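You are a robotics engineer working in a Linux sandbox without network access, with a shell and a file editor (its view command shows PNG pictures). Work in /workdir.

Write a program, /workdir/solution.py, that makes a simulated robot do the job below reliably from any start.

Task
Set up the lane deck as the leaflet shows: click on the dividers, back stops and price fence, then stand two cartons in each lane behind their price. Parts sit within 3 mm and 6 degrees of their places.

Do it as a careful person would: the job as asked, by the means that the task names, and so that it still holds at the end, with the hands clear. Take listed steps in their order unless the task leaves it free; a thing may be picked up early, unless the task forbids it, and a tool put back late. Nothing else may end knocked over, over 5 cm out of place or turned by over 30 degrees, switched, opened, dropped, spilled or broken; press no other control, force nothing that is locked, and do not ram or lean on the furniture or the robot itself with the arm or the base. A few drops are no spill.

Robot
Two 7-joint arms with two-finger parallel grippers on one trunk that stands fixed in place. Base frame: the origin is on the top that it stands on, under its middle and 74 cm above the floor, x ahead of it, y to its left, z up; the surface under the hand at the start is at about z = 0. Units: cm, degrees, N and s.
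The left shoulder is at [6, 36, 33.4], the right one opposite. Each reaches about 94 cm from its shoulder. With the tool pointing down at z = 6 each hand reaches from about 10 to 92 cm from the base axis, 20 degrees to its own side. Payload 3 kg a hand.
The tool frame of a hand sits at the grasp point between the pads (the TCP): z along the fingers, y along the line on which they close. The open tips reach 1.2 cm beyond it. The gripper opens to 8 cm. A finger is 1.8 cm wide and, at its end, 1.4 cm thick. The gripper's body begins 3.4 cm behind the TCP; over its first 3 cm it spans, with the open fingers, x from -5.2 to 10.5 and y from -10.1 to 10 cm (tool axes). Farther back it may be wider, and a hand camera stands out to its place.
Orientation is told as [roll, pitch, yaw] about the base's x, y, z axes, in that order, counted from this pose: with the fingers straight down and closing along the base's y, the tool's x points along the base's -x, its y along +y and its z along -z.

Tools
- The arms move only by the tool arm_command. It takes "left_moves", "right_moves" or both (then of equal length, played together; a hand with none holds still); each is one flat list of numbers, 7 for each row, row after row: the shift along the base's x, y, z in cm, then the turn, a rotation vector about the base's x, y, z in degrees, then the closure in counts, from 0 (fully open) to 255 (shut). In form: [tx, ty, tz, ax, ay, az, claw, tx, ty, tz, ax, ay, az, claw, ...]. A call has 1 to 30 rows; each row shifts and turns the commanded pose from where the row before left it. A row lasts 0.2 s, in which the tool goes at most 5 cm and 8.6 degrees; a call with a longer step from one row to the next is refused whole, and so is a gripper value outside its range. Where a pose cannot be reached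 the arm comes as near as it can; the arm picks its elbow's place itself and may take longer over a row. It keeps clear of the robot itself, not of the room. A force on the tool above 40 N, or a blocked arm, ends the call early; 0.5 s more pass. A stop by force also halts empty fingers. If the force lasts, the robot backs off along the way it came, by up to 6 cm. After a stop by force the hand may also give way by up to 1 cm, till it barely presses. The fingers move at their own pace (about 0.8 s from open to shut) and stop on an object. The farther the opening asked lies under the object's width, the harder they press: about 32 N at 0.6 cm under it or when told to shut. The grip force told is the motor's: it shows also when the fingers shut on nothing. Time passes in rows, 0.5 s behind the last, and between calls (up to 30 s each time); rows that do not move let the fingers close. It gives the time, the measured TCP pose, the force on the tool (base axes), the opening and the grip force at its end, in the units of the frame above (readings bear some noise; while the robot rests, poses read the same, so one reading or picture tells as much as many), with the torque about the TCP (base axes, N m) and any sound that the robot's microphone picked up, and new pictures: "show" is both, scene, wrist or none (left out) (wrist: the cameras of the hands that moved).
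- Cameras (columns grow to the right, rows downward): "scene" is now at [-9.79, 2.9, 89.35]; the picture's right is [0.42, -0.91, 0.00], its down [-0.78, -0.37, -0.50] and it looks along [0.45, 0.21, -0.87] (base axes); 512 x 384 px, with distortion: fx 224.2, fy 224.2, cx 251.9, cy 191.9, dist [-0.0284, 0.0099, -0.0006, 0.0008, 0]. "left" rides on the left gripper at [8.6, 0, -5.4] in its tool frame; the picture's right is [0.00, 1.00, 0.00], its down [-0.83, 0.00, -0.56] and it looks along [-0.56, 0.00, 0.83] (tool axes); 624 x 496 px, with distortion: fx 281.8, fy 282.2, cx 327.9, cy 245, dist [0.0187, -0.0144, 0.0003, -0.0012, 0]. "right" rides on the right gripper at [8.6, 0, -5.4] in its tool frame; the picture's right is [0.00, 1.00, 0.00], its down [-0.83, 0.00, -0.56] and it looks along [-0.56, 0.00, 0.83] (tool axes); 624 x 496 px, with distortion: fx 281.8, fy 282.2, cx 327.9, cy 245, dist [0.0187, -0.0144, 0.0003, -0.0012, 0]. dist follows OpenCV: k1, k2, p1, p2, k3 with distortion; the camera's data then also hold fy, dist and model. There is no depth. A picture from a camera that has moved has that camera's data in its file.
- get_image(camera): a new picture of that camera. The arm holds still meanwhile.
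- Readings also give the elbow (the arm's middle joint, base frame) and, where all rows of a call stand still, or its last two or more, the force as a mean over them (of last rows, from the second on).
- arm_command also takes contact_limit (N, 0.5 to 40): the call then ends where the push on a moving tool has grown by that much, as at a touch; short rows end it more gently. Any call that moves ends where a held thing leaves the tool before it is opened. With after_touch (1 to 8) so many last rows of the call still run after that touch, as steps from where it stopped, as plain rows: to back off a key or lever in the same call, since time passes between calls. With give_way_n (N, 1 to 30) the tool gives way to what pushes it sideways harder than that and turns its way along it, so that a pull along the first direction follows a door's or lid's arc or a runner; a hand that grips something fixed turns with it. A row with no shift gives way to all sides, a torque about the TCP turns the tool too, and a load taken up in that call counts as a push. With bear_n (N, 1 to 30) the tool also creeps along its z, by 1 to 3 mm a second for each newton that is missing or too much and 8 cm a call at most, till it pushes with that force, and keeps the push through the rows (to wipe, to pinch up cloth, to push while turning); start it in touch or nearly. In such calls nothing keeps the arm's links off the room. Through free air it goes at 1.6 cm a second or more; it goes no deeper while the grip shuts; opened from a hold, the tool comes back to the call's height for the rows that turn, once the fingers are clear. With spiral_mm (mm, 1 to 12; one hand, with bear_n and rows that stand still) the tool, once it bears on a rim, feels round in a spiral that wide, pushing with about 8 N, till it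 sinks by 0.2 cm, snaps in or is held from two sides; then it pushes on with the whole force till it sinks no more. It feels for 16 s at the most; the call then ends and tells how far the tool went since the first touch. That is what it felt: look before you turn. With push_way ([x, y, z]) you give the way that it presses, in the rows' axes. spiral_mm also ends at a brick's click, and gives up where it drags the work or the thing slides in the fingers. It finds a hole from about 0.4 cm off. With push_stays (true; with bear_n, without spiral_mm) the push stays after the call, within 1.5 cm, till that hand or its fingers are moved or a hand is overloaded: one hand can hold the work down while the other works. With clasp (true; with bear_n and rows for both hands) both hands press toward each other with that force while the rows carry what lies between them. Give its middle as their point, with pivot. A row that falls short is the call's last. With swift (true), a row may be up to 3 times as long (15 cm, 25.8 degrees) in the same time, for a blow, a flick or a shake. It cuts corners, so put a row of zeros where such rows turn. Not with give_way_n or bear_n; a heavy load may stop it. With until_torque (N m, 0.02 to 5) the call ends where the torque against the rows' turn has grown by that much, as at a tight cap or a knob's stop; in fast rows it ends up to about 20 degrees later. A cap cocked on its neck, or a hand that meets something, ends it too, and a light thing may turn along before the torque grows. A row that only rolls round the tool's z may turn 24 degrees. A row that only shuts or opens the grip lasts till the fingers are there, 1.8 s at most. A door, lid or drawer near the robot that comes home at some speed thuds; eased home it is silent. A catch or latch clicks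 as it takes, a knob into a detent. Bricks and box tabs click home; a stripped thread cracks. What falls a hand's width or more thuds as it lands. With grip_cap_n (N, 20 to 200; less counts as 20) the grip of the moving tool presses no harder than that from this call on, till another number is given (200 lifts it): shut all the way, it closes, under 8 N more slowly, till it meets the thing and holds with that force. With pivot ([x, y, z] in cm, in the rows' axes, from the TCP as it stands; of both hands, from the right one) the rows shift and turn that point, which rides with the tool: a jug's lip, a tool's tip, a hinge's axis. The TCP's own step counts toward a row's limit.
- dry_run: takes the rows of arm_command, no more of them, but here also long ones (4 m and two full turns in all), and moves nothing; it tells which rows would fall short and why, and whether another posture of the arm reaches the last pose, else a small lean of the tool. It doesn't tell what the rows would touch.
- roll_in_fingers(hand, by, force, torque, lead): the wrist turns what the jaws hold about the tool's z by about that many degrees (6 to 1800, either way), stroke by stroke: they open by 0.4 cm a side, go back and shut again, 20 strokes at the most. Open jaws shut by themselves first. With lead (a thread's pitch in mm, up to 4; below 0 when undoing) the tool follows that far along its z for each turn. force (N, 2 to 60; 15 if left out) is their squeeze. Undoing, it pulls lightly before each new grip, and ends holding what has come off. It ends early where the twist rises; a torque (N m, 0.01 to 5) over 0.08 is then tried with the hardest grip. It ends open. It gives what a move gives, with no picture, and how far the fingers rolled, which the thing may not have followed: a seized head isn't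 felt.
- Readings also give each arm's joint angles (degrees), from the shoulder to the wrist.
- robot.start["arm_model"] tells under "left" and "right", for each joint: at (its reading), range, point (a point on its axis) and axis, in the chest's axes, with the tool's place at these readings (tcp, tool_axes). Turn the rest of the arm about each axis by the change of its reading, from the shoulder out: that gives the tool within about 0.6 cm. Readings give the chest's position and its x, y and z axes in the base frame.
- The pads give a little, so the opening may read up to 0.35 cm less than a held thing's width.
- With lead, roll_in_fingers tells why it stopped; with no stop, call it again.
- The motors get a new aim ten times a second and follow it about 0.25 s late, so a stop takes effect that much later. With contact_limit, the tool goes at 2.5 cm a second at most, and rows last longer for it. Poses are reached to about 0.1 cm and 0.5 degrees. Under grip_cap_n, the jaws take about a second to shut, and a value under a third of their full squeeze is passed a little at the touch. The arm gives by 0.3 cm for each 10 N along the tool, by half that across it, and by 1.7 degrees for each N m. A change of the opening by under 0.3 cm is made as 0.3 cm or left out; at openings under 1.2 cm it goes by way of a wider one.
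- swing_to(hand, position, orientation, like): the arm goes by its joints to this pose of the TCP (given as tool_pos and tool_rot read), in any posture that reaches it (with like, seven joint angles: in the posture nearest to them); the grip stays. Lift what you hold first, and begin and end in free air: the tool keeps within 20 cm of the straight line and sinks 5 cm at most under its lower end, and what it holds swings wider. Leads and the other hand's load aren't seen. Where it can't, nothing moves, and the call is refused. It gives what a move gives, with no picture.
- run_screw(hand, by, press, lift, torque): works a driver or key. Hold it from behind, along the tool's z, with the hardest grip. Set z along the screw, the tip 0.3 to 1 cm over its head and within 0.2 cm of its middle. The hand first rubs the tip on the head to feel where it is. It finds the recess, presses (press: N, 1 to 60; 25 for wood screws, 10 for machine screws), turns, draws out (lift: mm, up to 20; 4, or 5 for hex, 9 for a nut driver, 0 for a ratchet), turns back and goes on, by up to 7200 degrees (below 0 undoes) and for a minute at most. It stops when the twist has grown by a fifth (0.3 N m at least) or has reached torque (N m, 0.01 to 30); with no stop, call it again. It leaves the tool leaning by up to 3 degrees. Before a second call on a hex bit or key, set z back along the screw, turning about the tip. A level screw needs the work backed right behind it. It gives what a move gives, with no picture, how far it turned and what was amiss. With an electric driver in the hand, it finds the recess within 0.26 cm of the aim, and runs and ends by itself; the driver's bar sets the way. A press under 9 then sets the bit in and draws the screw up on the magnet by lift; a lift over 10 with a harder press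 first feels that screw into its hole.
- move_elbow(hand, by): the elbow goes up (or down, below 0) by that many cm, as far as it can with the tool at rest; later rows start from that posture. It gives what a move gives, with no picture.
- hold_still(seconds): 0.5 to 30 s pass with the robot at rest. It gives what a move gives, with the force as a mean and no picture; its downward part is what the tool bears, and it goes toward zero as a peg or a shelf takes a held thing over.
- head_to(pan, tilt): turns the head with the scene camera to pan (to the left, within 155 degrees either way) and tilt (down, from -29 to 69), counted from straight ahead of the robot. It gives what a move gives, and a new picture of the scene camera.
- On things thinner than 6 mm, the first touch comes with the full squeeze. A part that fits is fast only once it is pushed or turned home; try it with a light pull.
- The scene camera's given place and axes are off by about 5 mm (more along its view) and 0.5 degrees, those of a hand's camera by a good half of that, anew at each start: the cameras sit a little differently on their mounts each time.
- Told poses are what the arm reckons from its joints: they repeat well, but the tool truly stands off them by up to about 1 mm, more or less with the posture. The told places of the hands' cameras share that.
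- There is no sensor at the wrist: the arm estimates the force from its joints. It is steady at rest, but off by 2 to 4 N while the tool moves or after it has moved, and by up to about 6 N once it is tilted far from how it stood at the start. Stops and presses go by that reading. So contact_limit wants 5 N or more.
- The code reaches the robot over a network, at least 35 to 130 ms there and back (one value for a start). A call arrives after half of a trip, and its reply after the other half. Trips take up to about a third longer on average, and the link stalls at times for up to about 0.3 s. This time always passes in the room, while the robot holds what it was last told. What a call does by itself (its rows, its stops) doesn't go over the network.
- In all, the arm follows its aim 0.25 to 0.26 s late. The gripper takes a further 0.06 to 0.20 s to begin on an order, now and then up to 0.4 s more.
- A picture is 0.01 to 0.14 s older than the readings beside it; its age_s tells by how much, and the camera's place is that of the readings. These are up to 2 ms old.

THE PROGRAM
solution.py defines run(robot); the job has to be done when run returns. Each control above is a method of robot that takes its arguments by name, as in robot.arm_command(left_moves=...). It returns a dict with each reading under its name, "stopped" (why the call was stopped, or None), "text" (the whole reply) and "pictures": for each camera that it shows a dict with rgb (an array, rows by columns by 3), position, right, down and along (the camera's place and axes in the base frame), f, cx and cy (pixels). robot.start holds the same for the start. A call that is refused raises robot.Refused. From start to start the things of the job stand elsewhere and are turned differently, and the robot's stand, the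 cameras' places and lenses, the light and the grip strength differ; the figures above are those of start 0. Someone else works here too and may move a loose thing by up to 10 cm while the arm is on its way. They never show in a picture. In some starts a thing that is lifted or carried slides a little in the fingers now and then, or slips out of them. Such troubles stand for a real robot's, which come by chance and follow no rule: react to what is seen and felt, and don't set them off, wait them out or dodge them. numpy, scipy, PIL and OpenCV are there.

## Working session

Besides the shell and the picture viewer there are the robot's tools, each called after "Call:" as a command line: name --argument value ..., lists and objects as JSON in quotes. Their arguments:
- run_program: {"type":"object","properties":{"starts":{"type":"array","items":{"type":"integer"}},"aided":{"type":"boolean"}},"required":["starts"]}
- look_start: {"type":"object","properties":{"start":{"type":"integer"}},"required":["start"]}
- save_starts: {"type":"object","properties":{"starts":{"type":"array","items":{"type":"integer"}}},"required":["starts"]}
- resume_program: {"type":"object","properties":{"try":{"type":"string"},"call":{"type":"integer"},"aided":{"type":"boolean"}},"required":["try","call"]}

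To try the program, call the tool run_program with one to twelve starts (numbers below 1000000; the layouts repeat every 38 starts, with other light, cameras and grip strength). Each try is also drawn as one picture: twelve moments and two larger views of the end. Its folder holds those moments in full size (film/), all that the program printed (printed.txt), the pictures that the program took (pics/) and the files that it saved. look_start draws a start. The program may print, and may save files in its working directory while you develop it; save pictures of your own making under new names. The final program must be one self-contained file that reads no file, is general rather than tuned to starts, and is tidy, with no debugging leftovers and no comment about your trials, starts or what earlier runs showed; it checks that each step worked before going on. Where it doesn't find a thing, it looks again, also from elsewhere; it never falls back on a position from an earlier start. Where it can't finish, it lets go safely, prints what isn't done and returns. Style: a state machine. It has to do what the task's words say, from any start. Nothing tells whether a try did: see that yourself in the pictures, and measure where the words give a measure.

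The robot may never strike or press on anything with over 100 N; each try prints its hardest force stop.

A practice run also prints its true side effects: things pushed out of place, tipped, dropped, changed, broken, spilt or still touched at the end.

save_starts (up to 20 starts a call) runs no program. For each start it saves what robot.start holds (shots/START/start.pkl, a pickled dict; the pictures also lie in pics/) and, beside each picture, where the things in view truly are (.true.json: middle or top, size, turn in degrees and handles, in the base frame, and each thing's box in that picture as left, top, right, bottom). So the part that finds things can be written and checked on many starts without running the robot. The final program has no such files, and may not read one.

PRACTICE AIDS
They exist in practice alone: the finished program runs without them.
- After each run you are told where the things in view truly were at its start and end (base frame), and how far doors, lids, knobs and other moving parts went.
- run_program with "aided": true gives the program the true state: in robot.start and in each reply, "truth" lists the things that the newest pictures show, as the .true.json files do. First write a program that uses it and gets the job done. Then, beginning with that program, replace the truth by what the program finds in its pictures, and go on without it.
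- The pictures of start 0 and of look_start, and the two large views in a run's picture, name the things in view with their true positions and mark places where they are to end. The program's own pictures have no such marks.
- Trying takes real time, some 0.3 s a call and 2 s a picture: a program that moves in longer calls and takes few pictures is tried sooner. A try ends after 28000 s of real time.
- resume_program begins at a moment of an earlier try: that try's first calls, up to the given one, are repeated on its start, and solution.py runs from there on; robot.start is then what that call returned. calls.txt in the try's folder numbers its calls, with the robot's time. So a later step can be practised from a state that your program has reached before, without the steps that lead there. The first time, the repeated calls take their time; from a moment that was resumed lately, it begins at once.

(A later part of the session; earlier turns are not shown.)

```bash
cd /workdir; ls; wc -l src/*.py; cat build.sh; cat dev/hooks.py; cat dev/ev.sh
```

```text
__pycache__
bak
build.sh
dev
mk.sh
pics
runs
shots
solution.py
src
start0
tmp
   93 src/a_geometry.py
  175 src/b_deck.py
   78 src/c_shapes.py
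  495 src/c_sight.py
  275 src/d_arm.py
  331 src/e_plan.py
  426 src/f_job.py
 1873 total
cd /workdir; cat src/a_geometry.py src/b_deck.py src/c_shapes.py src/c_sight.py src/d_arm.py src/e_plan.py src/f_job.py > solution.py
if [ "$1" != final ]; then cat dev/hooks.py >> solution.py; fi
python3 -m py_compile solution.py && wc -l solution.py


# ======== development hooks (never part of the final file)
import pickle as _pk, builtins as _b, time as _t, traceback as _tb
np.set_printoptions(suppress=True, linewidth=250, precision=2)
_notes = open('notes.txt', 'w'); _msgs = []; _pics = []
def note(*a): _b.print(*a, file=_notes, flush=True)
def print(*a): note('PRINT', *a); _msgs.append(' '.join(map(str, a)))
class _Spy:
    def __init__(s, r): s._r = r; s.start = r.start; s.Refused = r.Refused; s.n = 0; s.job = None
    def __getattr__(s, name):
        f = getattr(s._r, name)
        def call(**kw):
            s.n += 1
            try: r = f(**kw)
            except s.Refused as e: note('  #%d %s REFUSED %s' % (s.n, name, e)); raise
            if name == 'dry_run':
                if 'every row is in reach' not in r['text']: note('  #%d dry_run %s' % (s.n, r['text'][:400].replace('\n', ' ')))
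            elif name in ('get_image', 'head_to'):
                h = kw.get('camera', 'scene'); j = s.job; a = j.arms[h == 'right']; p = dict(r['pictures'][h])
                p['rgb'] = cv2.imencode('.png', p['rgb'])[1]
                _pics.append(dict(n=s.n, name=s.state if h != 'scene' else 'scene', arm=h, pic=p, tool=a.tool, opening=a.opening, truth=r.get('truth'), mount=a.mount, table=a.table,
                                  deck=j.room and j.room.deck, things=j.room and [(t.kind.name, t.frame.copy(), t.place and t.place.name) for t in j.room.others()],
                                  move=j.move and (j.room.things.index(j.move.thing) if j.move.thing in j.room.things else -1, j.move.hold, j.move.goal, j.move.arm.name)))
                note('  #%d picture %d %s' % (s.n, len(_pics) - 1, h))
            else:
                h = kw.get('hand') or ('left' if 'left_moves' in kw else 'right')
                note('  #%d %s %s rows=%d t=%.1f' % (s.n, name[:5], h, len(kw.get(h + '_moves', [])) // 7, r['time']), r[h + '_tool_pos'], r[h + '_tool_rot'], 'F', r[h + '_ft_force'], 'w', r[h + '_gripper_width'],
                     'e', r[h + '_elbow'][2], 'q', np.round(r[h + '_joint angles']).astype(int).tolist(), *(['HEARD', r['heard']] if r.get('heard') else []), *(['STOPPED', r['stopped']] if r['stopped'] else []))
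                if 'spiral_mm' in kw or r['stopped'] or 'out of reach' in r['text']: note('    TEXT', ' | '.join(l for l in r['text'].split('\n') if not l.startswith(('left_', 'right_', 'chest', 'head', 'time'))))
            m = s.job.move
            if m and r.get('truth') and s.state in ('carry', 'aim', 'click', 'stand', 'release', 'approach', 'grip') and name != 'dry_run':
                tool = m.arm.tool
                fr = m.thing.frame if s.state in ('approach', 'grip', 'release') else tool @ inverse(m.hold); mid = moved(fr, m.thing.kind.shape.middle)
                c = [o for o in r['truth'] if m.thing.kind.name in o['name']]
                if c and name == 'get_image':
                    o = min(c, key=lambda o: np.linalg.norm(o['centre'] - mid)); d = (o['centre'] - mid) @ tool[:3, :3]
                    note('    TRUTH', s.state, m.thing.kind.name, 'off(tool)', d, 'tilt', o['tilt'], 'yaw', o['yaw'], 'mine %.1f' % wrap(np.degrees(np.arctan2(fr[1, 0], fr[0, 0])) - 90), 'FAR' if np.linalg.norm(d) > .3 or o['tilt'] > 1 else '')
            return r
        return call
def _wrap(name):
    f = getattr(Job, name)
    def g(self):
        self.robot.state = name; t = _t.process_time(); m = self.move; before = m and m.hold
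        note('STATE', name); out = f(self); m = self.move
        if name == 'choose' and out == self.approach: note('  PLAN', type(m).__name__, m.arm.name, m.thing.kind.name, m.thing.middle, '->', m.place and m.place.name, m.goal[:3, 3], 'grip', m.grip.tool[:3, 3], m.grip.width, 'z', m.grip.tool[:3, 2], 'cost %.1f' % m.cost, 'cpu %.1f' % (_t.process_time() - t))
        if name == 'aim' and hasattr(m, 'target'): note('  AIM', m.thing.kind.name, 'slide', step_between(inverse(before), inverse(m.hold)), 'deck', step_between(m.goal @ m.hold, m.target))
        return out
    setattr(Job, name, g)
for _n in ('clear_view locate_deck calibrate_cameras take_stock search_near search_table inspect choose approach push grip dropped carry aim click stand release take_over put_aside put_down').split():
    if hasattr(Job, _n): _wrap(_n)
_agreement = agreement
def agreement(thing, views, others):
    r = _agreement(thing, views, others); import sys
    who = sys._getframe(1).f_code.co_name
    if who in ('approach', 'aim', 'update', 'see_in_hand'): note('   agree', who, thing.kind.name, thing.middle, '%.2f %.2f' % r, 'at place' if thing.place else '')
    return r
def run(robot):
    spy = _Spy(robot); job = Job(spy); spy.job = job; spy.state = ''
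    try: job.run()
    except Exception: note(_tb.format_exc()); _msgs.append('CRASH ' + _tb.format_exc()[-120:])
    finally:
        _pk.dump(_pics, open('log.pkl', 'wb'))
        _b.print(' | '.join(_msgs)[-400:], 'cpu %.0f' % _t.process_time())
# key events of a run folder
grep -n -E "PRINT|STOPPED|REFUSED|FAR|Traceback|Error" runs/$1/notes.txt | sed -E 's/ q \[[^]]*\]//' | cut -c1-${2:-210}
```

```bash
cd /workdir; cat src/f_job.py
```

```text
# ---------------------------------------------------------------------------------------- the job

CARRYING_PACE = 2.4
IN_HAND = np.array([0.6, 0.03, 0.6, 0.3, 8.0, 0.3])
FINE = ((0.15, 1), (0.1, 1), (0.1, 1))
WHOLE_TABLE = (-26, -52), (36, 48)


class Job:
    """The state machine: each state is a method that returns the next state, or None at the end."""

    def __init__(self, robot):
        self.robot, self.readings = robot, dict(robot.start)
        self.arms = [Arm(robot, name, self.readings) for name in ('left', 'right')]
        self.arms[0].partner, self.arms[1].partner = self.arms[::-1]
        self.room = self.move = None
        self.steps, self.views = [], []
        self.inspected = 0
        self.setbacks = 0

    def run(self):
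        state = self.clear_view
        while state and self.setbacks < 12:
            state = state()
        self.finish()

    # ---- helpers

    def open_places(self, step):
        return [place for place in step if not any(thing.place is place for thing in self.room.things)]

    def way_to(self, arm, goal, opening, then=()):
        """A way for the empty hand to the goal, from which the arm can go on along more poses, or None."""
        body = hand_boxes(max(opening, arm.opening))
        for margin in (2.9, 1.0):
            path = self.room.route(arm, arm.tool, goal, body, self.room.obstacles(), margin, arm.joints)
            if path and arm.can_follow(path + list(then)):
                return path
        return None

    def travel(self, arm, goal, opening=FULL_OPENING):
        """Takes the empty hand to the goal."""
        path = self.way_to(arm, goal, opening)
        if path:
            arm.set_opening(opening)
        arrived = bool(path) and arm.follow(path)
        if arrived:
            arm.raise_elbow()
        return arrived

    def untwist(self, arm):
        if np.abs(arm.drift).max() > 65 and self.travel(arm, arm.ready):
            arm.untwist()

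    def park(self, arm):
        if not arm.parked:
            self.untwist(arm)
            if self.travel(arm, arm.rest):
                arm.untwist()

    def make_ready(self, arm):
        self.park(arm.partner)
        self.untwist(arm)

    def look(self, arm, x, y, distance, pitch=20, yaw=0):
        """A view of a spot given in the deck's frame, or None."""
        self.make_ready(arm)
        for tool in self.room.sights(arm, moved(self.room.deck, (x, y, 1)), distance, pitch, yaw):
            if self.travel(arm, tool):
                return arm.picture(self.room.deck)
        return None

    def nearer_arm(self, x, y):
        spot = moved(self.room.deck, (x, y, 0))
        return min(self.arms, key=lambda arm: np.linalg.norm(spot - arm.chain.shoulder) + 25 * arm.parked)

    def update(self, views, low, high):
        """Brings the things between low and high up to date with the views, and looks there for those missing."""
        room = self.room
        for thing in list(room.things):
            near, others = best_views(thing, views), room.others(thing)
            score, shown = agreement(thing, near, others)
            spot = moved(inverse(room.deck), thing.middle)[:2]
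            if shown < 0.7 or (spot < low).any() or (spot > high).any() or thing.place and thing.kind not in CARTONS and score > 0.2:
                continue
            seen, score = relocate(thing, near, others)
            if score < 0.55:
                print(f'a {thing.kind.name} is no longer where it was')
                room.things.remove(thing)
            elif not (thing.place and seen.is_at(thing.place.frame, 0.35, 5)):
                thing.frame, thing.place = seen.frame, None
        if self.missing():
            volume = Volume(views, room.deck, low, high, room.others())
            for kind, count in self.missing().items():
                likely = [place.frame for step in self.steps for place in self.open_places(step) if place.kind is kind]
                room.things += Search(kind, volume, views, room.others()).find(count, likely)

    def missing(self):
        counts = {kind: kind.count - sum(thing.kind is kind for thing in self.room.things) for kind in KINDS}
        return {kind: count for kind, count in counts.items() if count}

    def setback(self, text, state):
        print(text)
        self.setbacks += 1
        return state

    # ---- states: finding things

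    def clear_view(self):
        for arm in self.arms:
            high = raised(arm.tool, max(0, 40 - arm.tool[2, 3]))
            arm.follow(line(arm.tool, high) + arm.chain.sweep(high, arm.rest, arm.joints, arm.chain.solve([arm.rest])[0][0]))
            arm.untwist()
        return self.locate_deck

    def locate_deck(self):
        pan, tilt = self.robot.start['head pan, tilt']
        for turn, dip in ((0, 0), (15, -8), (-15, -8), (35, 0), (-35, 0)):
            deck = find_deck(View(self.robot.head_to(pan=pan + turn, tilt=tilt + dip)['pictures']['scene']))
            if deck is not None:
                self.room = Room(self.arms, deck)
                return self.calibrate_cameras
        return self.setback('the deck was not found', None)

    def calibrate_cameras(self):
        """Looks at the studs from several sides with each hand, and on the way at that hand's side of the table."""
        studs, self.views = [], []
        for arm in self.arms[::-1]:
            arm.mount, arm.table = np.eye(4), None
            close = [self.look(arm, -1, y, distance + 3 * self.setbacks, pitch, yaw)
                     for y, distance, pitch, yaw in ((0, 34, 25, 0), (6, 27, 15, -60), (-6, 27, 15, 60), (0, 25, 5, 0))]
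            studs.insert(0, list(filter(None, close)))
            self.views.insert(0, studs[0] + self.survey(arm))
        result = calibrate(studs, self.room.deck)
        if result is None:
            return self.setback('the studs were not made out', self.locate_deck if self.setbacks < 2 else None)
        self.room.deck, mounts = result
        self.steps = leaflet_steps(self.room.deck)
        for arm, mount, views in zip(self.arms, mounts, self.views):
            for view in views:
                view.frame = view.told @ mount
            arm.mount, arm.table = mount, table_colour(views, self.room.deck)
            for view in views:
                classify(view, arm.table, self.room.deck)
        self.views = sum(self.views, [])
        return self.take_stock

    def survey(self, arm):
        spots = [(10, 0, 10), (14, 18, 10), (14, 40, 15), (-5, 46, 30), (-8, 30, 35), (-5, 16, 30)]
        return list(filter(None, [self.look(arm, x, y * arm.side, 38, pitch) for x, y, pitch in spots]))

    def take_stock(self):
        room = self.room
        leaflet = find_leaflet(self.views, room.deck)
        room.fixtures.append(Thing(LEAFLET, leaflet) if leaflet is not None else Thing(LEAFLET, room.deck @ shift(20)))
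        self.update(self.views, *WHOLE_TABLE)
        room.clutter, self.views = find_clutter(self.views, room.deck, room.others()), []
        return self.search_table if self.missing() else self.choose

    def search_near(self):
        """Looks from all sides at the spot at which a part was lost."""
        x, y, _ = moved(inverse(self.room.deck), self.lost_at)
        arm = self.nearer_arm(x, y)
        views = list(filter(None, [self.look(arm, min(x, 20), y, distance, pitch, yaw * arm.side) for distance, pitch, yaw in
                                   ((34, 30, 0), (28, -5, 90), (28, -5, 10), (28, -5, -70), (28, -5, -150))]))
        self.update(views, np.maximum((x - 20, y - 20), WHOLE_TABLE[0]), np.minimum((x + 20, y + 20), WHOLE_TABLE[1]))
        self.room.unseen = []
        return self.search_table if self.missing() else self.choose

    def search_table(self):
        self.update([view for arm in self.arms for view in self.survey(arm)], *WHOLE_TABLE)
        for kind, count in self.missing().items():
            self.setback(f'{count} {kind.name} not found', None)
        return self.choose

    def lose(self, text, thing):
        self.lost_at = thing.middle
        self.room.things.remove(thing)
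        self.room.unseen = [shift(*thing.middle[:2]) @ box(-12, 12, -12, 12, 0, 10)]
        return self.setback(f'{thing.kind.name}: {text}', self.search_near)

    def inspect(self):
        """Looks at the deck to see that all that was put there sits at its place."""
        arm = self.nearer_arm(0, 0)
        views = list(filter(None, [self.look(arm, -2, y, 30, pitch) for y, pitch in ((9, 25), (0, 5), (-9, 25))]))
        self.update(views, (-25, -32), (22, 32))
        self.inspected = sum(len(step) - len(self.open_places(step)) for step in self.steps)
        return self.search_table if self.missing() else self.choose

    # ---- states: moving a part

    def choose(self):
        done = 0
        for step in self.steps:
            places = self.open_places(step)
            if len(places) == len(step) and done != self.inspected:
                return self.inspect
            if places:
                self.move = next((move for place in places for move in self.room.options(place) if self.feasible(move)), None)
                return self.approach if self.move else self.setback(f'no way to set the {places[0].name}', None)
            done += len(step)
        return self.inspect if done != self.inspected else None

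    def feasible(self, move):
        arm, room = move.arm, self.room
        onward = [move.end] if isinstance(move, Push) else \
            room.route(arm, move.grasp, room.hover(move), move.body, room.obstacles(move.thing), 1.0)
        if not onward:
            return False
        self.make_ready(arm)
        ending = onward[-1] if isinstance(move, Push) else move.goal @ move.hold
        return bool(self.way_to(arm, move.grip.backed(move.grasp), move.grip.before, [move.grasp] * 3 + onward + [ending] * 3))

    def approach(self):
        """Looks at the part from close by, and brings the fingers beside it."""
        move, room = self.move, self.room
        arm, thing = move.arm, move.thing
        views = []
        if thing.kind is FENCE:
            views = list(filter(None, [self.look(arm, *moved(inverse(room.deck), thing.middle)[:2], 26, 15)]))
        if not self.travel(arm, move.grip.backed(move.grasp), move.grip.before):
            return self.failed_grasp('the hand did not get there')
        views.append(arm.picture(room.deck))
        seen, score = relocate(thing, views, room.others(thing))
        if score < 0.45 or not seen.is_at(thing.frame, 0.8, 8):
            return self.lose('it is not where it was seen', thing)
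        thing.frame = seen.frame
        for other in room.things:
            if not other.place and np.linalg.norm(other.middle - thing.middle) < 18:
                score, shown = agreement(other, views[-1:], room.others(other))
                if score < 0 and shown > 0.6:
                    return self.lose('it is not where it was seen', other)
        if not self.close_in(move):
            return self.failed_grasp('the fingers met something')
        return self.push if isinstance(move, Push) else self.grip

    @staticmethod
    def close_in(move):
        """Takes the fingers the last of the way to the part; if they meet something, they go back."""
        arm = move.arm
        arrived = arm.go(move.grip.backed(move.grasp, 3), 1.0, contact_limit=8) and arm.go(move.grasp, 0.5, contact_limit=8)
        if not arrived and apart(arm.tool, move.grasp)[0] > 0.3:
            arm.go(move.grip.backed(arm.aim), 1.5)
            return False
        return True

    def failed_grasp(self, text):
        self.room.failed_grasps.append((self.move.arm, self.move.grasp))
        return self.lose(text, self.move.thing)

    def push(self):
        move = self.move
        move.arm.go(move.end, 0.5, contact_limit=8)
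        move.arm.go(line(move.arm.aim, move.grasp, 0.5)[0])
        move.arm.go(raised(move.arm.aim, APPROACH), 1.5)
        move.thing.frame, self.lost_at = move.goal, move.thing.middle
        return self.setback('the fence had to be drawn from the leaflet', self.search_near)

    def grip(self):
        move = self.move
        move.arm.move_fingers(0)
        if self.holds(move) and self.note_hold(move) > 0.25:
            return self.carry
        self.let_go(move)
        return self.failed_grasp('the grip missed it')

    def note_hold(self, move):
        """Notes how the part sits in the fingers and how it looks there; gives how well the picture bears that out."""
        arm, others = move.arm, self.room.others(move.thing)
        view = arm.picture(self.room.deck)
        seen = refine(move.thing, [view], others, IN_HAND, arm.tool, FINE)
        move.hold, move.looks = inverse(move.thing.frame) @ arm.tool, inverse(arm.tool) @ seen.frame
        score, shown = agreement(seen, [view], others)
        return score if shown > 0.4 else 1.0

    @staticmethod
    def holds(move):
        return abs(move.arm.opening - move.grip.width + 0.05) < 0.2 + 0.03 * move.grip.width

    @staticmethod
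    def let_go(move):
        move.arm.move_fingers(move.grip.after)
        move.arm.go(move.grip.backed(move.arm.aim), 1.5)

    def dropped(self):
        move = self.move
        back = move.thing.frame[:3, 3] - move.held[:3, 3]
        move.thing.frame = shift(*unit(back) * min(5, np.linalg.norm(back))) @ move.held
        self.let_go(move)
        return self.lose('it slipped from the fingers', move.thing)

    def carry(self):
        move, room = self.move, self.room
        arm = move.arm
        path = room.route(arm, arm.tool, room.hover(move), move.body, room.obstacles(move.thing), 1.0, arm.joints, CARRYING_PACE)
        arrived = path is not None and arm.follow(path)
        if not self.holds(move):
            return self.dropped
        if not arrived:
            arm.go(raised(arm.aim, 3), 1.0, contact_limit=8)
            return self.setback(f'{move.thing.kind.name}: its way is barred', self.put_aside)
        arm.raise_elbow()
        return self.aim

    def aim(self):
        """Sees whether the part has slid in the fingers, and where the studs are from here."""
        move, room = self.move, self.room
        arm, others = move.arm, room.others(move.thing)
        view = arm.picture(self.room.deck)
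        seen = refine(Thing(move.thing.kind, arm.tool @ move.looks), [view], others, IN_HAND, arm.tool, FINE)
        slide = inverse(arm.tool) @ seen.frame @ inverse(move.looks)
        if np.greater(apart(slide, np.eye(4)), (0.35, 3)).any():
            move.hold, move.looks = move.hold @ inverse(slide), slide @ move.looks
        move.target = deck_offset(view, room.deck, others + [seen]) @ move.goal @ move.hold
        if isinstance(move, Handover):
            return self.take_over
        return self.click if move.place and move.thing.kind not in CARTONS else self.stand

    def take_over(self):
        """The other hand grips the part by its top; then the first one lets go and leaves."""
        given, room = self.move, self.room
        giver, arm, thing = given.arm, given.arm.partner, given.thing
        thing.frame, giver.waiting = given.held, True
        takes = room.takes(arm, thing, TOP_GRIPS[thing.kind])
        moves = [Move(arm, thing, grip, thing.frame, None, cost / 2 + crowding([thing.frame @ grip.tool @ grip.hand_before], giver.boxes())[0])
                 for cost, grip in takes]
        moves = sorted([move for move in moves if np.isfinite(move.cost)], key=lambda move: move.cost)[:15]
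        move = next((move for move in moves if self.way_to(arm, move.grip.backed(move.grasp), move.grip.before, [move.grasp] * 3)), None)
        taken = move and self.travel(arm, move.grip.backed(move.grasp), move.grip.before) and self.close_in(move)
        if taken:
            arm.move_fingers(0)
            taken = self.holds(move)
            self.let_go(given if taken else move)
        stays, leaves = (move, giver) if taken else (given, arm)
        stays.arm.waiting, leaves.waiting = True, False
        self.park(leaves)
        stays.arm.waiting, self.move = False, stays
        if not self.holds(stays):
            return self.dropped
        if not taken:
            return self.setback(f'{thing.kind.name}: the other hand did not get it', self.put_down)
        self.note_hold(move)
        return self.put_aside

    def click(self):
        move = self.move
        arm = move.arm

        def sunk():
            return arm.tool[2, 3] - move.target[2, 3] < 0.48

        heard = False
        if arm.go(raised(move.target, STUD_HEIGHT + 0.3), 0.5, contact_limit=8):
            arm.send(line(arm.aim, raised(move.target, 0.3), 0.2))
            heard = arm.press() if sunk() else arm.feel_round()
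            if not heard and sunk() and self.holds(move):
                heard = self.press_anew(move)
        if heard:
            return self.release
        arm.go(self.room.hover(move), 0.5)
        if not self.holds(move):
            return self.dropped
        return self.setback(f'the {move.place.name} did not click', self.put_aside)

    def press_anew(self, move):
        """Lets the part settle on its studs, and presses it with a new grip."""
        arm = move.arm
        arm.move_fingers(move.grip.after)
        move.hold = move.grip.tool
        arm.go(raised(move.goal @ move.hold, 0.3), 0.3, contact_limit=8)
        arm.move_fingers(0)
        return self.holds(move) and arm.press()

    def stand(self):
        move = self.move
        arm = move.arm
        over = raised(move.target, arm.tool[2, 3] - move.target[2, 3])
        if arm.go(over, 0.5, contact_limit=7) and arm.go(raised(move.target, 1.2), 0.5, contact_limit=7):
            arm.go(raised(move.target, -0.03 if move.place else -0.3), 0.3, contact_limit=7)
        if not self.holds(move):
            return self.dropped
        if arm.tool[2, 3] - move.target[2, 3] < (0.5 if move.place else 1.2):
            return self.release
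        arm.go(over, 1.0)
        return self.setback(f'the {move.thing.kind.name} met something', self.put_aside)

    def put_aside(self):
        """Sends the part in the hand to a free spot on the table."""
        move, room = self.move, self.room
        arm, thing, obstacles = move.arm, move.thing, room.obstacles(move.thing)
        thing.frame, move.tries = move.held, move.tries + 1
        spots, costs = room.spots(thing, [move.goal[:3, 3]] if move.tries > 1 and not move.place else [])
        costs += room.reach_costs(arm, spots @ move.hold, [move.grip] * len(spots), obstacles, False)
        for at in np.argsort(costs)[:20 if move.tries < 4 and not isinstance(move, Handover) else 0]:
            move.goal, move.place = spots[at], None
            path = np.isfinite(costs[at]) and room.route(arm, arm.tool, room.hover(move), move.body, obstacles, 1.0, arm.joints)
            if path and arm.can_follow(path + [move.goal @ move.hold] * 3):
                return self.carry
        return self.put_down

    def put_down(self):
        """Lowers the part in the hand onto whatever is below it."""
        move = self.move
        move.thing.frame = move.held
        move.arm.go(raised(move.arm.tool, -move.thing.lowest), 0.5, contact_limit=7)
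        self.let_go(move)
        return self.lose('it was put down where it hung', move.thing)

    def release(self):
        move = self.move
        move.thing.frame, move.thing.place = move.goal, move.place
        self.let_go(move)
        return self.choose

    def finish(self):
        if self.room:
            for arm in self.arms:
                self.park(arm)
        left = [place.name for step in self.steps for place in self.open_places(step)]
        print('not done: ' + ', '.join(left) if left else 'the lane deck is set up' if self.steps else 'nothing is done')


def run(robot):
    Job(robot).run()
```

```bash
cd /workdir; cat src/e_plan.py
```

```text
# ---------------------------------------------------------------------------------------- planning

TABLE_BOX = box(-60, 140, -130, 130, -5, 0)
WALL_BOX = box(39, 60, -130, 100, 0, 150)
APPROACH = 5.0


class Grip:
    """A way to hold a part: the tool's pose in the part's frame, its way out in its own, and the openings."""

    def __init__(self, tool, width, cost=0.0, way_out=-Z):
        self.tool, self.width, self.cost, self.way_out = tool, width, cost, way_out
        self.before, self.after = max(width + 1.3, 2.0), max(width + 0.7, 1.4)
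        self.hand_before, self.hand_after = hand_boxes(self.before), hand_boxes(self.after)
        self.stands = tool[2, 2] < -0.4 and moved(tool, CUBE @ self.hand_after[:, :3, :3].swapaxes(1, 2)
                                                  + self.hand_after[:, None, :3, 3])[..., 2].min() > 0.15

    def backed(self, tool, distance=APPROACH):
        return tool @ shift(*distance * self.way_out)


def grips(kind, across, width, points, leans=range(0, 360, 15), towards=-Z):
    """Grips that close along one axis at points (x, y, z, cost), leaning about that axis."""
    found = []
    for (*point, cost), lean, closing in itertools.product(points, leans, (across, -across)):
        fingers = moved(spin(*lean * across), towards)
        found.append(Grip(pose(point, np.array([np.cross(closing, fingers), closing, fingers]).T), width, cost))
    gaps = clearance([grip.tool @ grip.hand_after for grip in found], kind.shape.boxes)
    return [grip for grip, gap in zip(found, gaps) if gap > 0.09]


def top_grips(kind, across, width, points, lean):
    """Grips on a standing part, which the hand leaves straight upwards."""
    return [Grip(grip.tool, width, grip.cost + (math.degrees(math.acos(min(1, -grip.tool[2, 2]))) / 30) ** 2, grip.tool[2, :3])
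            for grip in grips(kind, across, width, points, range(-lean, lean + 1, 15)) if grip.stands]


OPEN_HAND = Grip(TOOL_DOWN, FULL_OPENING - 1.3)
ALONG_DIVIDER, ALONG_FENCE = (0, -2, 2, -4, 4), (-1.6, 1.6, -6, 6, -10, 10)
TOP_GRIPS = {
    DIVIDER: top_grips(DIVIDER, Y, 0.3, [(x, 0, z, abs(x) / 2 + z - 3.1) for x in ALONG_DIVIDER for z in (3.1, 3.6, 4.1)], 45),
    STOP: top_grips(STOP, X, 0.4, [(-1.1, 0, 5.0, 0), (-1.1, 0, 5.5, 0.4)], 30)
    + top_grips(STOP, Y, 4.2, [(-1.1, 0, 5.4, 1.0), (-1.1, 0, 5.8, 1.4)], 45),
    FENCE: top_grips(FENCE, X, 0.3, [(-0.65, y, z, z - 2.9 + abs(y) / 4) for y in ALONG_FENCE for z in (2.9, 3.4, 3.9)], 30)}
ALL_GRIPS = {
    DIVIDER: grips(DIVIDER, Y, 0.3, [(x, 0, z, abs(x) / 8 + z / 2 - 1.3) for x in (*ALONG_DIVIDER, -5.5, 5.5) for z in (2.6, 3.6)])
    + grips(DIVIDER, Y, 1.6, [(x, 0, z, 0.5 - z) for x in (*ALONG_DIVIDER, -5.5, 5.5) for z in (0.3, -0.4)])
    + [grip for side in (1, -1) for grip in grips(DIVIDER, Z, FOOT, [(x, 1.5 * side, FOOT / 2, 1) for x in (*ALONG_DIVIDER, -5.2, 5.2)],
                                                  [0], -side * Y)],
    STOP: grips(STOP, X, 0.4, [(-1.1, y, z, 0) for y in (0, -1.4, 1.4) for z in (4.6, 5.2)])
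    + grips(STOP, Y, 4.2, [(0.4, 0, 0.4, 0), (1.0, 0, 0.4, 0.4), (-0.7, 0, 0.6, 0.2), (-1.4, 0, 0.6, 0.5), (-1.1, 0, 3, 1), (-1.1, 0, 5, 1)])
    + grips(STOP, Z, FOOT, [(0.8, y, FOOT / 2, 0.5) for y in (-1.6, 1.6)], towards=-X),
    FENCE: grips(FENCE, X, 0.3, [(-0.65, y, z, abs(y) / 4 + z - 2.6) for y in ALONG_FENCE for z in (2.6, 3.6)])
    + grips(FENCE, Z, FOOT, [(x, y, FOOT / 2, abs(y) / 4) for x in (0.9, 1.2) for y in ALONG_FENCE], towards=-X)
    + grips(FENCE, X, 1.6, [(0, y, z, abs(y) / 4 + 0.5 - z) for y in ALONG_FENCE for z in (0.3, -0.4)])
    + grips(FENCE, Z, 3.4, [(x, y, 1.7, abs(y) / 4 + 1) for x in (-0.7, -1.3) for y in ALONG_FENCE], (-15, 0, 15), X)
    + grips(FENCE, spin(y=27)[2, :3], 3.75, [(-0.95, y, 1.21, abs(y) / 4 + 2) for y in ALONG_FENCE], [0], spin(y=27)[0, :3])}
for carton, (_, depth, height) in zip(CARTONS, LANES):
    TOP_GRIPS[carton] = (top_grips(carton, Y, CARTON_WIDTH, [(0, 0, height - down, 1.3 - down) for down in (1.3, 0.7, 0.2)], 45)
                         + top_grips(carton, X, depth, [(0, 0, height - down, 2.3 - down) for down in (1.3, 0.0)], 45))
    ALL_GRIPS[carton] = (
        grips(carton, Y, CARTON_WIDTH, [(x * depth, 0, z, abs(x)) for x in (0, -0.25, 0.25, -0.5, 0.5) for z in (0.9, height / 2, height - 0.9)])
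        + grips(carton, X, depth, [(0, y, z, abs(y) / 6) for y in (0, -1.7, 1.7) for z in (0.9, height / 2, height - 0.9)]))


def crowding(first, second):
    """What it costs that the boxes of one arm come near those of the other."""
    gaps = clearance(first, second, far=7.0)
    return np.where(gaps > 2, 7 - gaps, np.inf)


class Place:
    """Where one part belongs."""

    def __init__(self, name, kind, frame):
        self.name, self.kind, self.frame = name, kind, frame


def leaflet_steps(deck):
    """The places, step by step as the leaflet has them; low cartons go first, to leave the fingers room."""
    def place(name, kind, x, y):
        return Place(name, kind, deck @ shift(x, y, DECK_TOP))

    def row(name, ahead):
        return [place(f'{name} {CARTONS[lane].name}', CARTONS[lane],
                      LANE_FRONT + (ahead + 1) * LANE_PLAY / 3 + (ahead + 0.5) * LANES[lane][1], LANE_Y[lane])
                for lane in np.argsort([height for _, _, height in LANES])]

    return [[place(f'divider {at + 1}', DIVIDER, 0, y) for at, y in enumerate(DIVIDER_Y)][::-1],
            [place(f'back stop {at + 1}', STOP, x, y) for at, (x, y) in enumerate(zip(STOP_X, LANE_Y))][::-1],
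            [place('price fence', FENCE, FENCE_X, 0)], row('rear', 1), row('front', 0)]


class Move:
    """One part's way, in one hand, to a goal: its place, or a spot on the table."""

    def __init__(self, arm, thing, grip, goal, place=None, cost=0.0):
        self.arm, self.thing, self.grip, self.goal, self.place, self.cost = arm, thing, grip, goal, place, cost
        self.hold = grip.tool
        self.tries = 0

    @property
    def grasp(self):
        return self.thing.frame @ self.hold

    @property
    def held(self):
        """The part's pose, reckoned from the hand's."""
        return self.arm.tool @ inverse(self.hold)

    @property
    def body(self):
        """The boxes of the hand and its load, in the tool's frame."""
        return np.concatenate([hand_boxes(self.grip.width), inverse(self.hold) @ self.thing.kind.shape.boxes])


class Handover(Move):
    """A fallen part's way to a pose in the air, in which the other hand can take it by its top."""


class Push(Move):
    """A part's way over the table before the open fingers, which go from the start to the end."""

    def __init__(self, arm, thing, start, end, goal, cost):
        super().__init__(arm, thing, Grip(inverse(thing.frame) @ start, OPEN_HAND.width, 0, start[2, :3]), goal, None, cost)
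        self.end = end


class Room:
    """What stands where, and the ways between."""

    def __init__(self, arms, deck):
        self.arms, self.deck, self.things, self.unseen, self.failed_grasps = arms, deck, [], [], []
        self.fixtures = [Thing(HEAD_POLE, shift()), *(Thing(ARM_FOOT, shift(*arm.chain.shoulder[:2])) for arm in arms)]
        self.columns = [shift(*arm.chain.shoulder[:2]) @ box(-7, 7, -7, 7, 0, 22) for arm in arms]
        self.clutter = [deck @ box(-25, 39, -55, 50, 0, 9), deck @ box(22, 39, -35, 35, 0, 27), deck @ box(-30, 39, -130, -55, 0, 20)]

    def others(self, thing=None):
        return [other for other in (*self.things, *self.fixtures, Thing(DECK, self.deck)) if other is not thing]

    def obstacles(self, without=None):
        return np.concatenate([[TABLE_BOX, self.deck @ WALL_BOX, *self.clutter, *self.unseen, *self.columns],
                               *(other.boxes for other in self.others(without))])

    @staticmethod
    def reach_costs(arm, tools, options, obstacles, taking=True):
        """What it costs the arm to come to, or leave, each of these poses with these grips (inf: it can't)."""
        tools, obstacles = np.array(tools), np.array([*obstacles, *arm.keep_out])
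        hands = np.array([grip.hand_before if taking else grip.hand_after for grip in options])
        ways_out = (tools[:, :3, :3] @ np.array([grip.way_out for grip in options])[..., None])[..., 0]
        costs = np.zeros(len(tools))
        for distance, whole_arm in ((0, False), (APPROACH / 2, False), (APPROACH, False), (0, True), (APPROACH, True)):
            left = np.flatnonzero(np.isfinite(costs))
            if not len(left):
                break
            poses = tools[left]
            poses[:, :3, 3] += distance * ways_out[left]
            if whole_arm:
                joints, strain = arm.chain.solve(poses)
                costs[left] += np.where(clearance(arm.chain.link_boxes(joints)[:, 1:], obstacles, far=0.1) > 0, strain / 2, np.inf)
            else:
                gaps = clearance(poses[:, None] @ hands[left], obstacles, far=1.0)
                costs[left] += np.where(gaps > 0.12, (1 if distance else 2) * (1 - gaps) ** 2, np.inf)
        return costs

    @staticmethod
    def route(arm, start, goal, body, obstacles, margin, joints=None, pace=3.8):
        """The lowest way up, across and down on which the boxes of the body keep the margin, or None."""
        def gaps(path):
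            return clearance(np.array(path)[:, None] @ body, obstacles, far=margin + 0.1)

        obstacles = np.array([*obstacles, *arm.keep_out])
        least = min(0.3, gaps([start, goal]).min()) - 0.1
        for floor in np.arange(min(start[2, 3], goal[2, 3]), 50, 1.0):
            ends = [raised(end, max(0, floor - end[2, 3])) for end in (start, goal)]
            if gaps(ends).min() < margin:
                continue
            first = arm.chain.solve(ends[:1], None if joints is None else joints[None])[0][0]
            across = arm.chain.sweep(*ends, first, arm.chain.solve(ends[1:])[0][0], pace)
            between = [pose((a[:3, 3] + b[:3, 3]) / 2, b[:3, :3]) for a, b in zip([ends[0], *across], across)]
            if gaps(across + between).min() < margin:
                continue
            path = line(start, ends[0], 2.0) + across + line(ends[1], goal, 2.0)
            angles, strain = arm.chain.solve(path)
            if gaps(path).min() > least and np.isfinite(strain).all() and \
                    clearance(arm.chain.link_boxes(angles)[:, 1:], obstacles, far=0.1).min() > 0:
                return path
        return None

    def hover(self, move):
        """The tool's pose over the goal at which the load is still clear of all round it."""
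        heights = np.arange(0 if isinstance(move, Handover) else 1.8, 14, 0.5)
        gaps = clearance([raised(move.goal, height) @ move.thing.kind.shape.boxes for height in heights], self.obstacles(move.thing))
        return raised(move.goal @ move.hold, heights[np.argmax(gaps > 1.0)])

    def takes(self, arm, thing, options=None):
        """The grips with which the arm can take the thing, as (cost, grip), the cheapest first."""
        options = options or (TOP_GRIPS if thing.upright else ALL_GRIPS)[thing.kind]
        tools = thing.frame @ np.array([grip.tool for grip in options])
        costs = [grip.cost for grip in options] + self.reach_costs(arm, tools, options, self.obstacles(thing))
        costs += 0 if thing.upright else 3 * (1 + tools[:, 2, 2])
        for tool in [tool for which, tool in self.failed_grasps if which is arm]:
            costs += 4 * np.exp(-(((tools - tool) * (3, 3, 3, 0.4)) ** 2).sum((1, 2)) / 2)
        return [(costs[at], options[at]) for at in np.argsort(costs) if np.isfinite(costs[at])]

    def moves(self, thing, goals, place=None, goal_costs=0.0):
        """The moves that stand the thing at one of the goals, the cheapest first."""
        found = []
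        for arm in self.arms:
            takes = [(cost, grip) for cost, grip in self.takes(arm, thing) if grip.stands]
            if place and thing.kind not in CARTONS:
                takes = [(cost + grip.cost, grip) for cost, grip in takes if np.abs(grip.tool[:2, 3]).max() < 2.1]
            for cost, grip in takes[:max(12, 300 // len(goals))]:
                costs = cost + goal_costs + self.reach_costs(arm, goals @ grip.tool, [grip] * len(goals), self.obstacles(thing), False)
                found += [Move(arm, thing, grip, goal, place, cost) for goal, cost in zip(goals, costs) if np.isfinite(cost)]
        return sorted(found, key=lambda move: move.cost)

    def handovers(self, thing):
        """The moves that hold the thing out to the other hand, the cheapest first."""
        tops, obstacles, found = TOP_GRIPS[thing.kind], self.obstacles(thing), []
        for giver in self.arms:
            pairs = []
            for cost, grip in self.takes(giver, thing)[:40]:
                costs = [top.cost / 2 for top in tops] + crowding([top.tool @ top.hand_before for top in tops], grip.tool @ grip.hand_after)
                pairs += [(cost + costs[at], grip, tops[at]) for at in np.argsort(costs)[:2] if np.isfinite(costs[at])]
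            for cost, grip, top in sorted(pairs, key=lambda pair: pair[0])[:8]:
                found += self.meetings(giver, thing, grip, top, cost, obstacles)
        return sorted(found, key=lambda move: move.cost)

    def meetings(self, giver, thing, grip, top, cost, obstacles):
        """The best handovers from one grip to another, with the two hands leaning towards each other."""
        between = unit(grip.tool[:3, 2] + top.tool[:3, 2] + 0.01 * top.tool[:3, 0])
        tips = [pose(rotation=Rotation.align_vectors([-Z], [unit(between + bias * top.tool[:3, 2])])[0].as_matrix()) for bias in (0, 1)]
        turns = [spin(z=yaw) @ tip @ shift(*-thing.kind.shape.middle) for tip in tips for yaw in range(0, 360, 30)]
        turns = [turn for turn in turns if (turn @ (grip.tool - top.tool))[1, 2] * giver.side <= 0]
        frames = np.array([shift(*point) @ turn for point in grid((26, 36, 44), (-12, 0, 12), (14, 20)).reshape(-1, 3) for turn in turns])
        costs = cost + frames[:, 2, 3] / 6 + self.reach_costs(giver, frames @ grip.tool, [grip] * len(frames), obstacles, False)
        frames, costs = frames[np.isfinite(costs)], costs[np.isfinite(costs)]
        if not len(frames):
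            return []
        costs += self.reach_costs(giver.partner, frames @ top.tool, [top] * len(frames), obstacles)
        costs += 3 - clearance(shift(z=-14) @ frames[:, None] @ thing.kind.shape.boxes, obstacles[1:]).clip(0)
        links = [arm.chain.link_boxes(arm.chain.solve(frames @ one.tool)[0]) for arm, one in ((giver, grip), (giver.partner, top))]
        costs += crowding(*links)
        return [Handover(giver, thing, grip, frames[at], None, costs[at]) for at in np.argsort(costs)[:3] if np.isfinite(costs[at])]

    def spots(self, thing, away_from=()):
        """Poses in which the thing may stand on the free table, and how awkward each is."""
        spots = [(x, y, yaw) for x in (-14, -6, 2, 9, 12, 15) for y in range(-42, 43, 6) for yaw in range(-180, 180, 45)]
        frames = np.array([self.deck @ shift(x, y) @ spin(z=yaw) for x, y, yaw in spots])
        gaps = clearance(frames[:, None] @ thing.kind.shape.boxes, self.obstacles(thing)[1:], far=6)
        costs = (np.linalg.norm(frames[:, :3, 3] - thing.middle, axis=1) / 20 + (6 - gaps) / 2
                 + np.abs(np.array(spots)[:, 2]) / 180 + [abs(y) / 30 for _, y, _ in spots])
        for point in away_from:
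            gaps[np.linalg.norm(frames[:, :3, 3] - point, axis=1) < 17] = 0
        best = [at for at in np.argsort(costs) if gaps[at] > 2][:120]
        return frames[best], costs[best]

    def pushes(self, thing):
        """The ways to draw the fence from the leaflet towards the deck, the cheapest first."""
        local, obstacles, hand = inverse(self.deck) @ thing.frame, self.obstacles(thing), hand_boxes(FULL_OPENING)
        (x, y, _), askew = moved(local, thing.kind.shape.middle), math.atan(local[0, 1] / local[1, 1])
        lanes = np.array([[self.deck @ shift(x + behind, y + aside, 1.55 + lean / 100) @ spin(y=-lean) @ TOOL_DOWN
                           for behind in np.arange(5, -8, -0.1)] for lean in (0, 3, 6, 10) for aside in (0, -1.5, 1.5, -3, 3)])

        def meeting(boxes, gap):
            return [lane[np.argmax(clearance(lane[:, None] @ hand, boxes) < gap)] for lane in lanes]

        starts, upwards, found = meeting(thing.boxes, 0.4), OPEN_HAND, []
        for distance in np.arange(1.0, 7, 0.5):
            goal = self.deck @ shift(x - distance, y) @ spin(z=math.degrees(askew)) @ shift(-x, -y) @ local
            ends = meeting(goal @ thing.kind.shape.boxes, 0)
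            afterwards = min([cost for arm in self.arms for cost, _ in self.suppose(thing, goal, self.takes, arm, thing)], default=np.inf)
            for arm in self.arms if clearance([goal @ thing.kind.shape.boxes], obstacles[1:])[0] > 1 else ():
                costs = self.reach_costs(arm, starts + ends, [upwards] * 2 * len(lanes), obstacles).reshape(2, -1).sum(0) + afterwards
                found += [Push(arm, thing, *way, goal, cost + abs(moved(inverse(goal), way[1][:3, 3])[1]) / 5)
                          for *way, cost in zip(starts, ends, costs) if np.isfinite(cost)]
        return sorted(found, key=lambda move: move.cost)

    @staticmethod
    def suppose(thing, frame, question, *arguments):
        """The answer to the question if the thing stood in that pose."""
        true_frame, thing.frame = thing.frame, frame
        answer = question(*arguments)
        thing.frame = true_frame
        return answer

    def shifts(self, thing, away_from=()):
        """Moves that bring the thing nearer to standing free on the table."""
        spots, costs = self.spots(thing, away_from)
        yield from self.moves(thing, spots, None, costs)[:200:8]
        if not thing.upright:
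            yield from self.handovers(thing)[:12]

    def options(self, place):
        """Moves that help to fill the place, the most direct first."""
        goals, loose = np.array(place.kind.twins(place.frame)), [thing for thing in self.things if not thing.place]
        on_deck = [thing for thing in loose if clearance([thing.boxes], [self.deck @ DECK_BOX @ np.diag((1, 1, 12, 1))])[0] < 0]
        intruders = [thing for thing in on_deck if clearance([thing.boxes], place.frame @ place.kind.shape.boxes)[0] < 0.1]
        fitting = [thing for thing in loose if thing.kind is place.kind and set(intruders) <= {thing}]
        for thing in on_deck:
            if thing in fitting and thing.upright:
                yield from self.moves(thing, goals, place)[:6]
            yield from self.shifts(thing)
        moves = [move for thing in fitting if thing.upright for move in self.moves(thing, goals, place)]
        yield from sorted(moves, key=lambda move: move.cost + np.linalg.norm(move.thing.middle - place.frame[:3, 3]) / 15
                          + move.arm.parked)[:12]
        for thing in sorted(fitting, key=lambda thing: not thing.upright):
            for move in self.shifts(thing):
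                if not thing.upright or not thing.is_at(move.goal, 3, 20) and self.suppose(thing, move.goal, self.moves, thing, goals, place):
                    yield move
            if thing.kind is FENCE:
                yield from self.pushes(thing)[:6]
        cramped = [thing.middle for thing in (intruders or fitting)[:1]] + [place.frame[:3, 3]]
        gaps = [np.linalg.norm(thing.middle - cramped, axis=1).min() for thing in loose]
        for thing in [loose[at] for at in np.argsort(gaps) if 0 < gaps[at] < 15]:
            yield from self.shifts(thing, cramped)

    def sights(self, arm, target, distance, pitch, yaw):
        """Poses of the tool from which its camera looks at the target, those nearest the wish first."""
        options = grid(pitch + np.arange(-30, 31, 10), (-20, 0, 20), yaw + np.arange(-45, 46, 15)).reshape(-1, 3)
        tools = Rotation.from_euler('yxz', options, degrees=True).as_matrix()
        tools = np.array([pose(rotation=rotation) for rotation in tools]) @ TOOL_DOWN
        cameras = tools @ CAMERA_ON_TOOL
        tools[:, :3, 3] = target - distance * cameras[:, :3, :3] @ unit(np.array([0, -0.16, 1])) - cameras[:, :3, 3]
        costs = self.reach_costs(arm, tools, [OPEN_HAND] * len(tools), self.obstacles())
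        costs += (((options - (pitch, 0, yaw)) / (15, 15, 25)) ** 2).sum(1)
        costs[clearance(tools[:, None] @ hand_boxes(FULL_OPENING), self.obstacles()) < 2.5] = np.inf
        return [tools[at] for at in np.argsort(costs)[:5] if np.isfinite(costs[at])]
```

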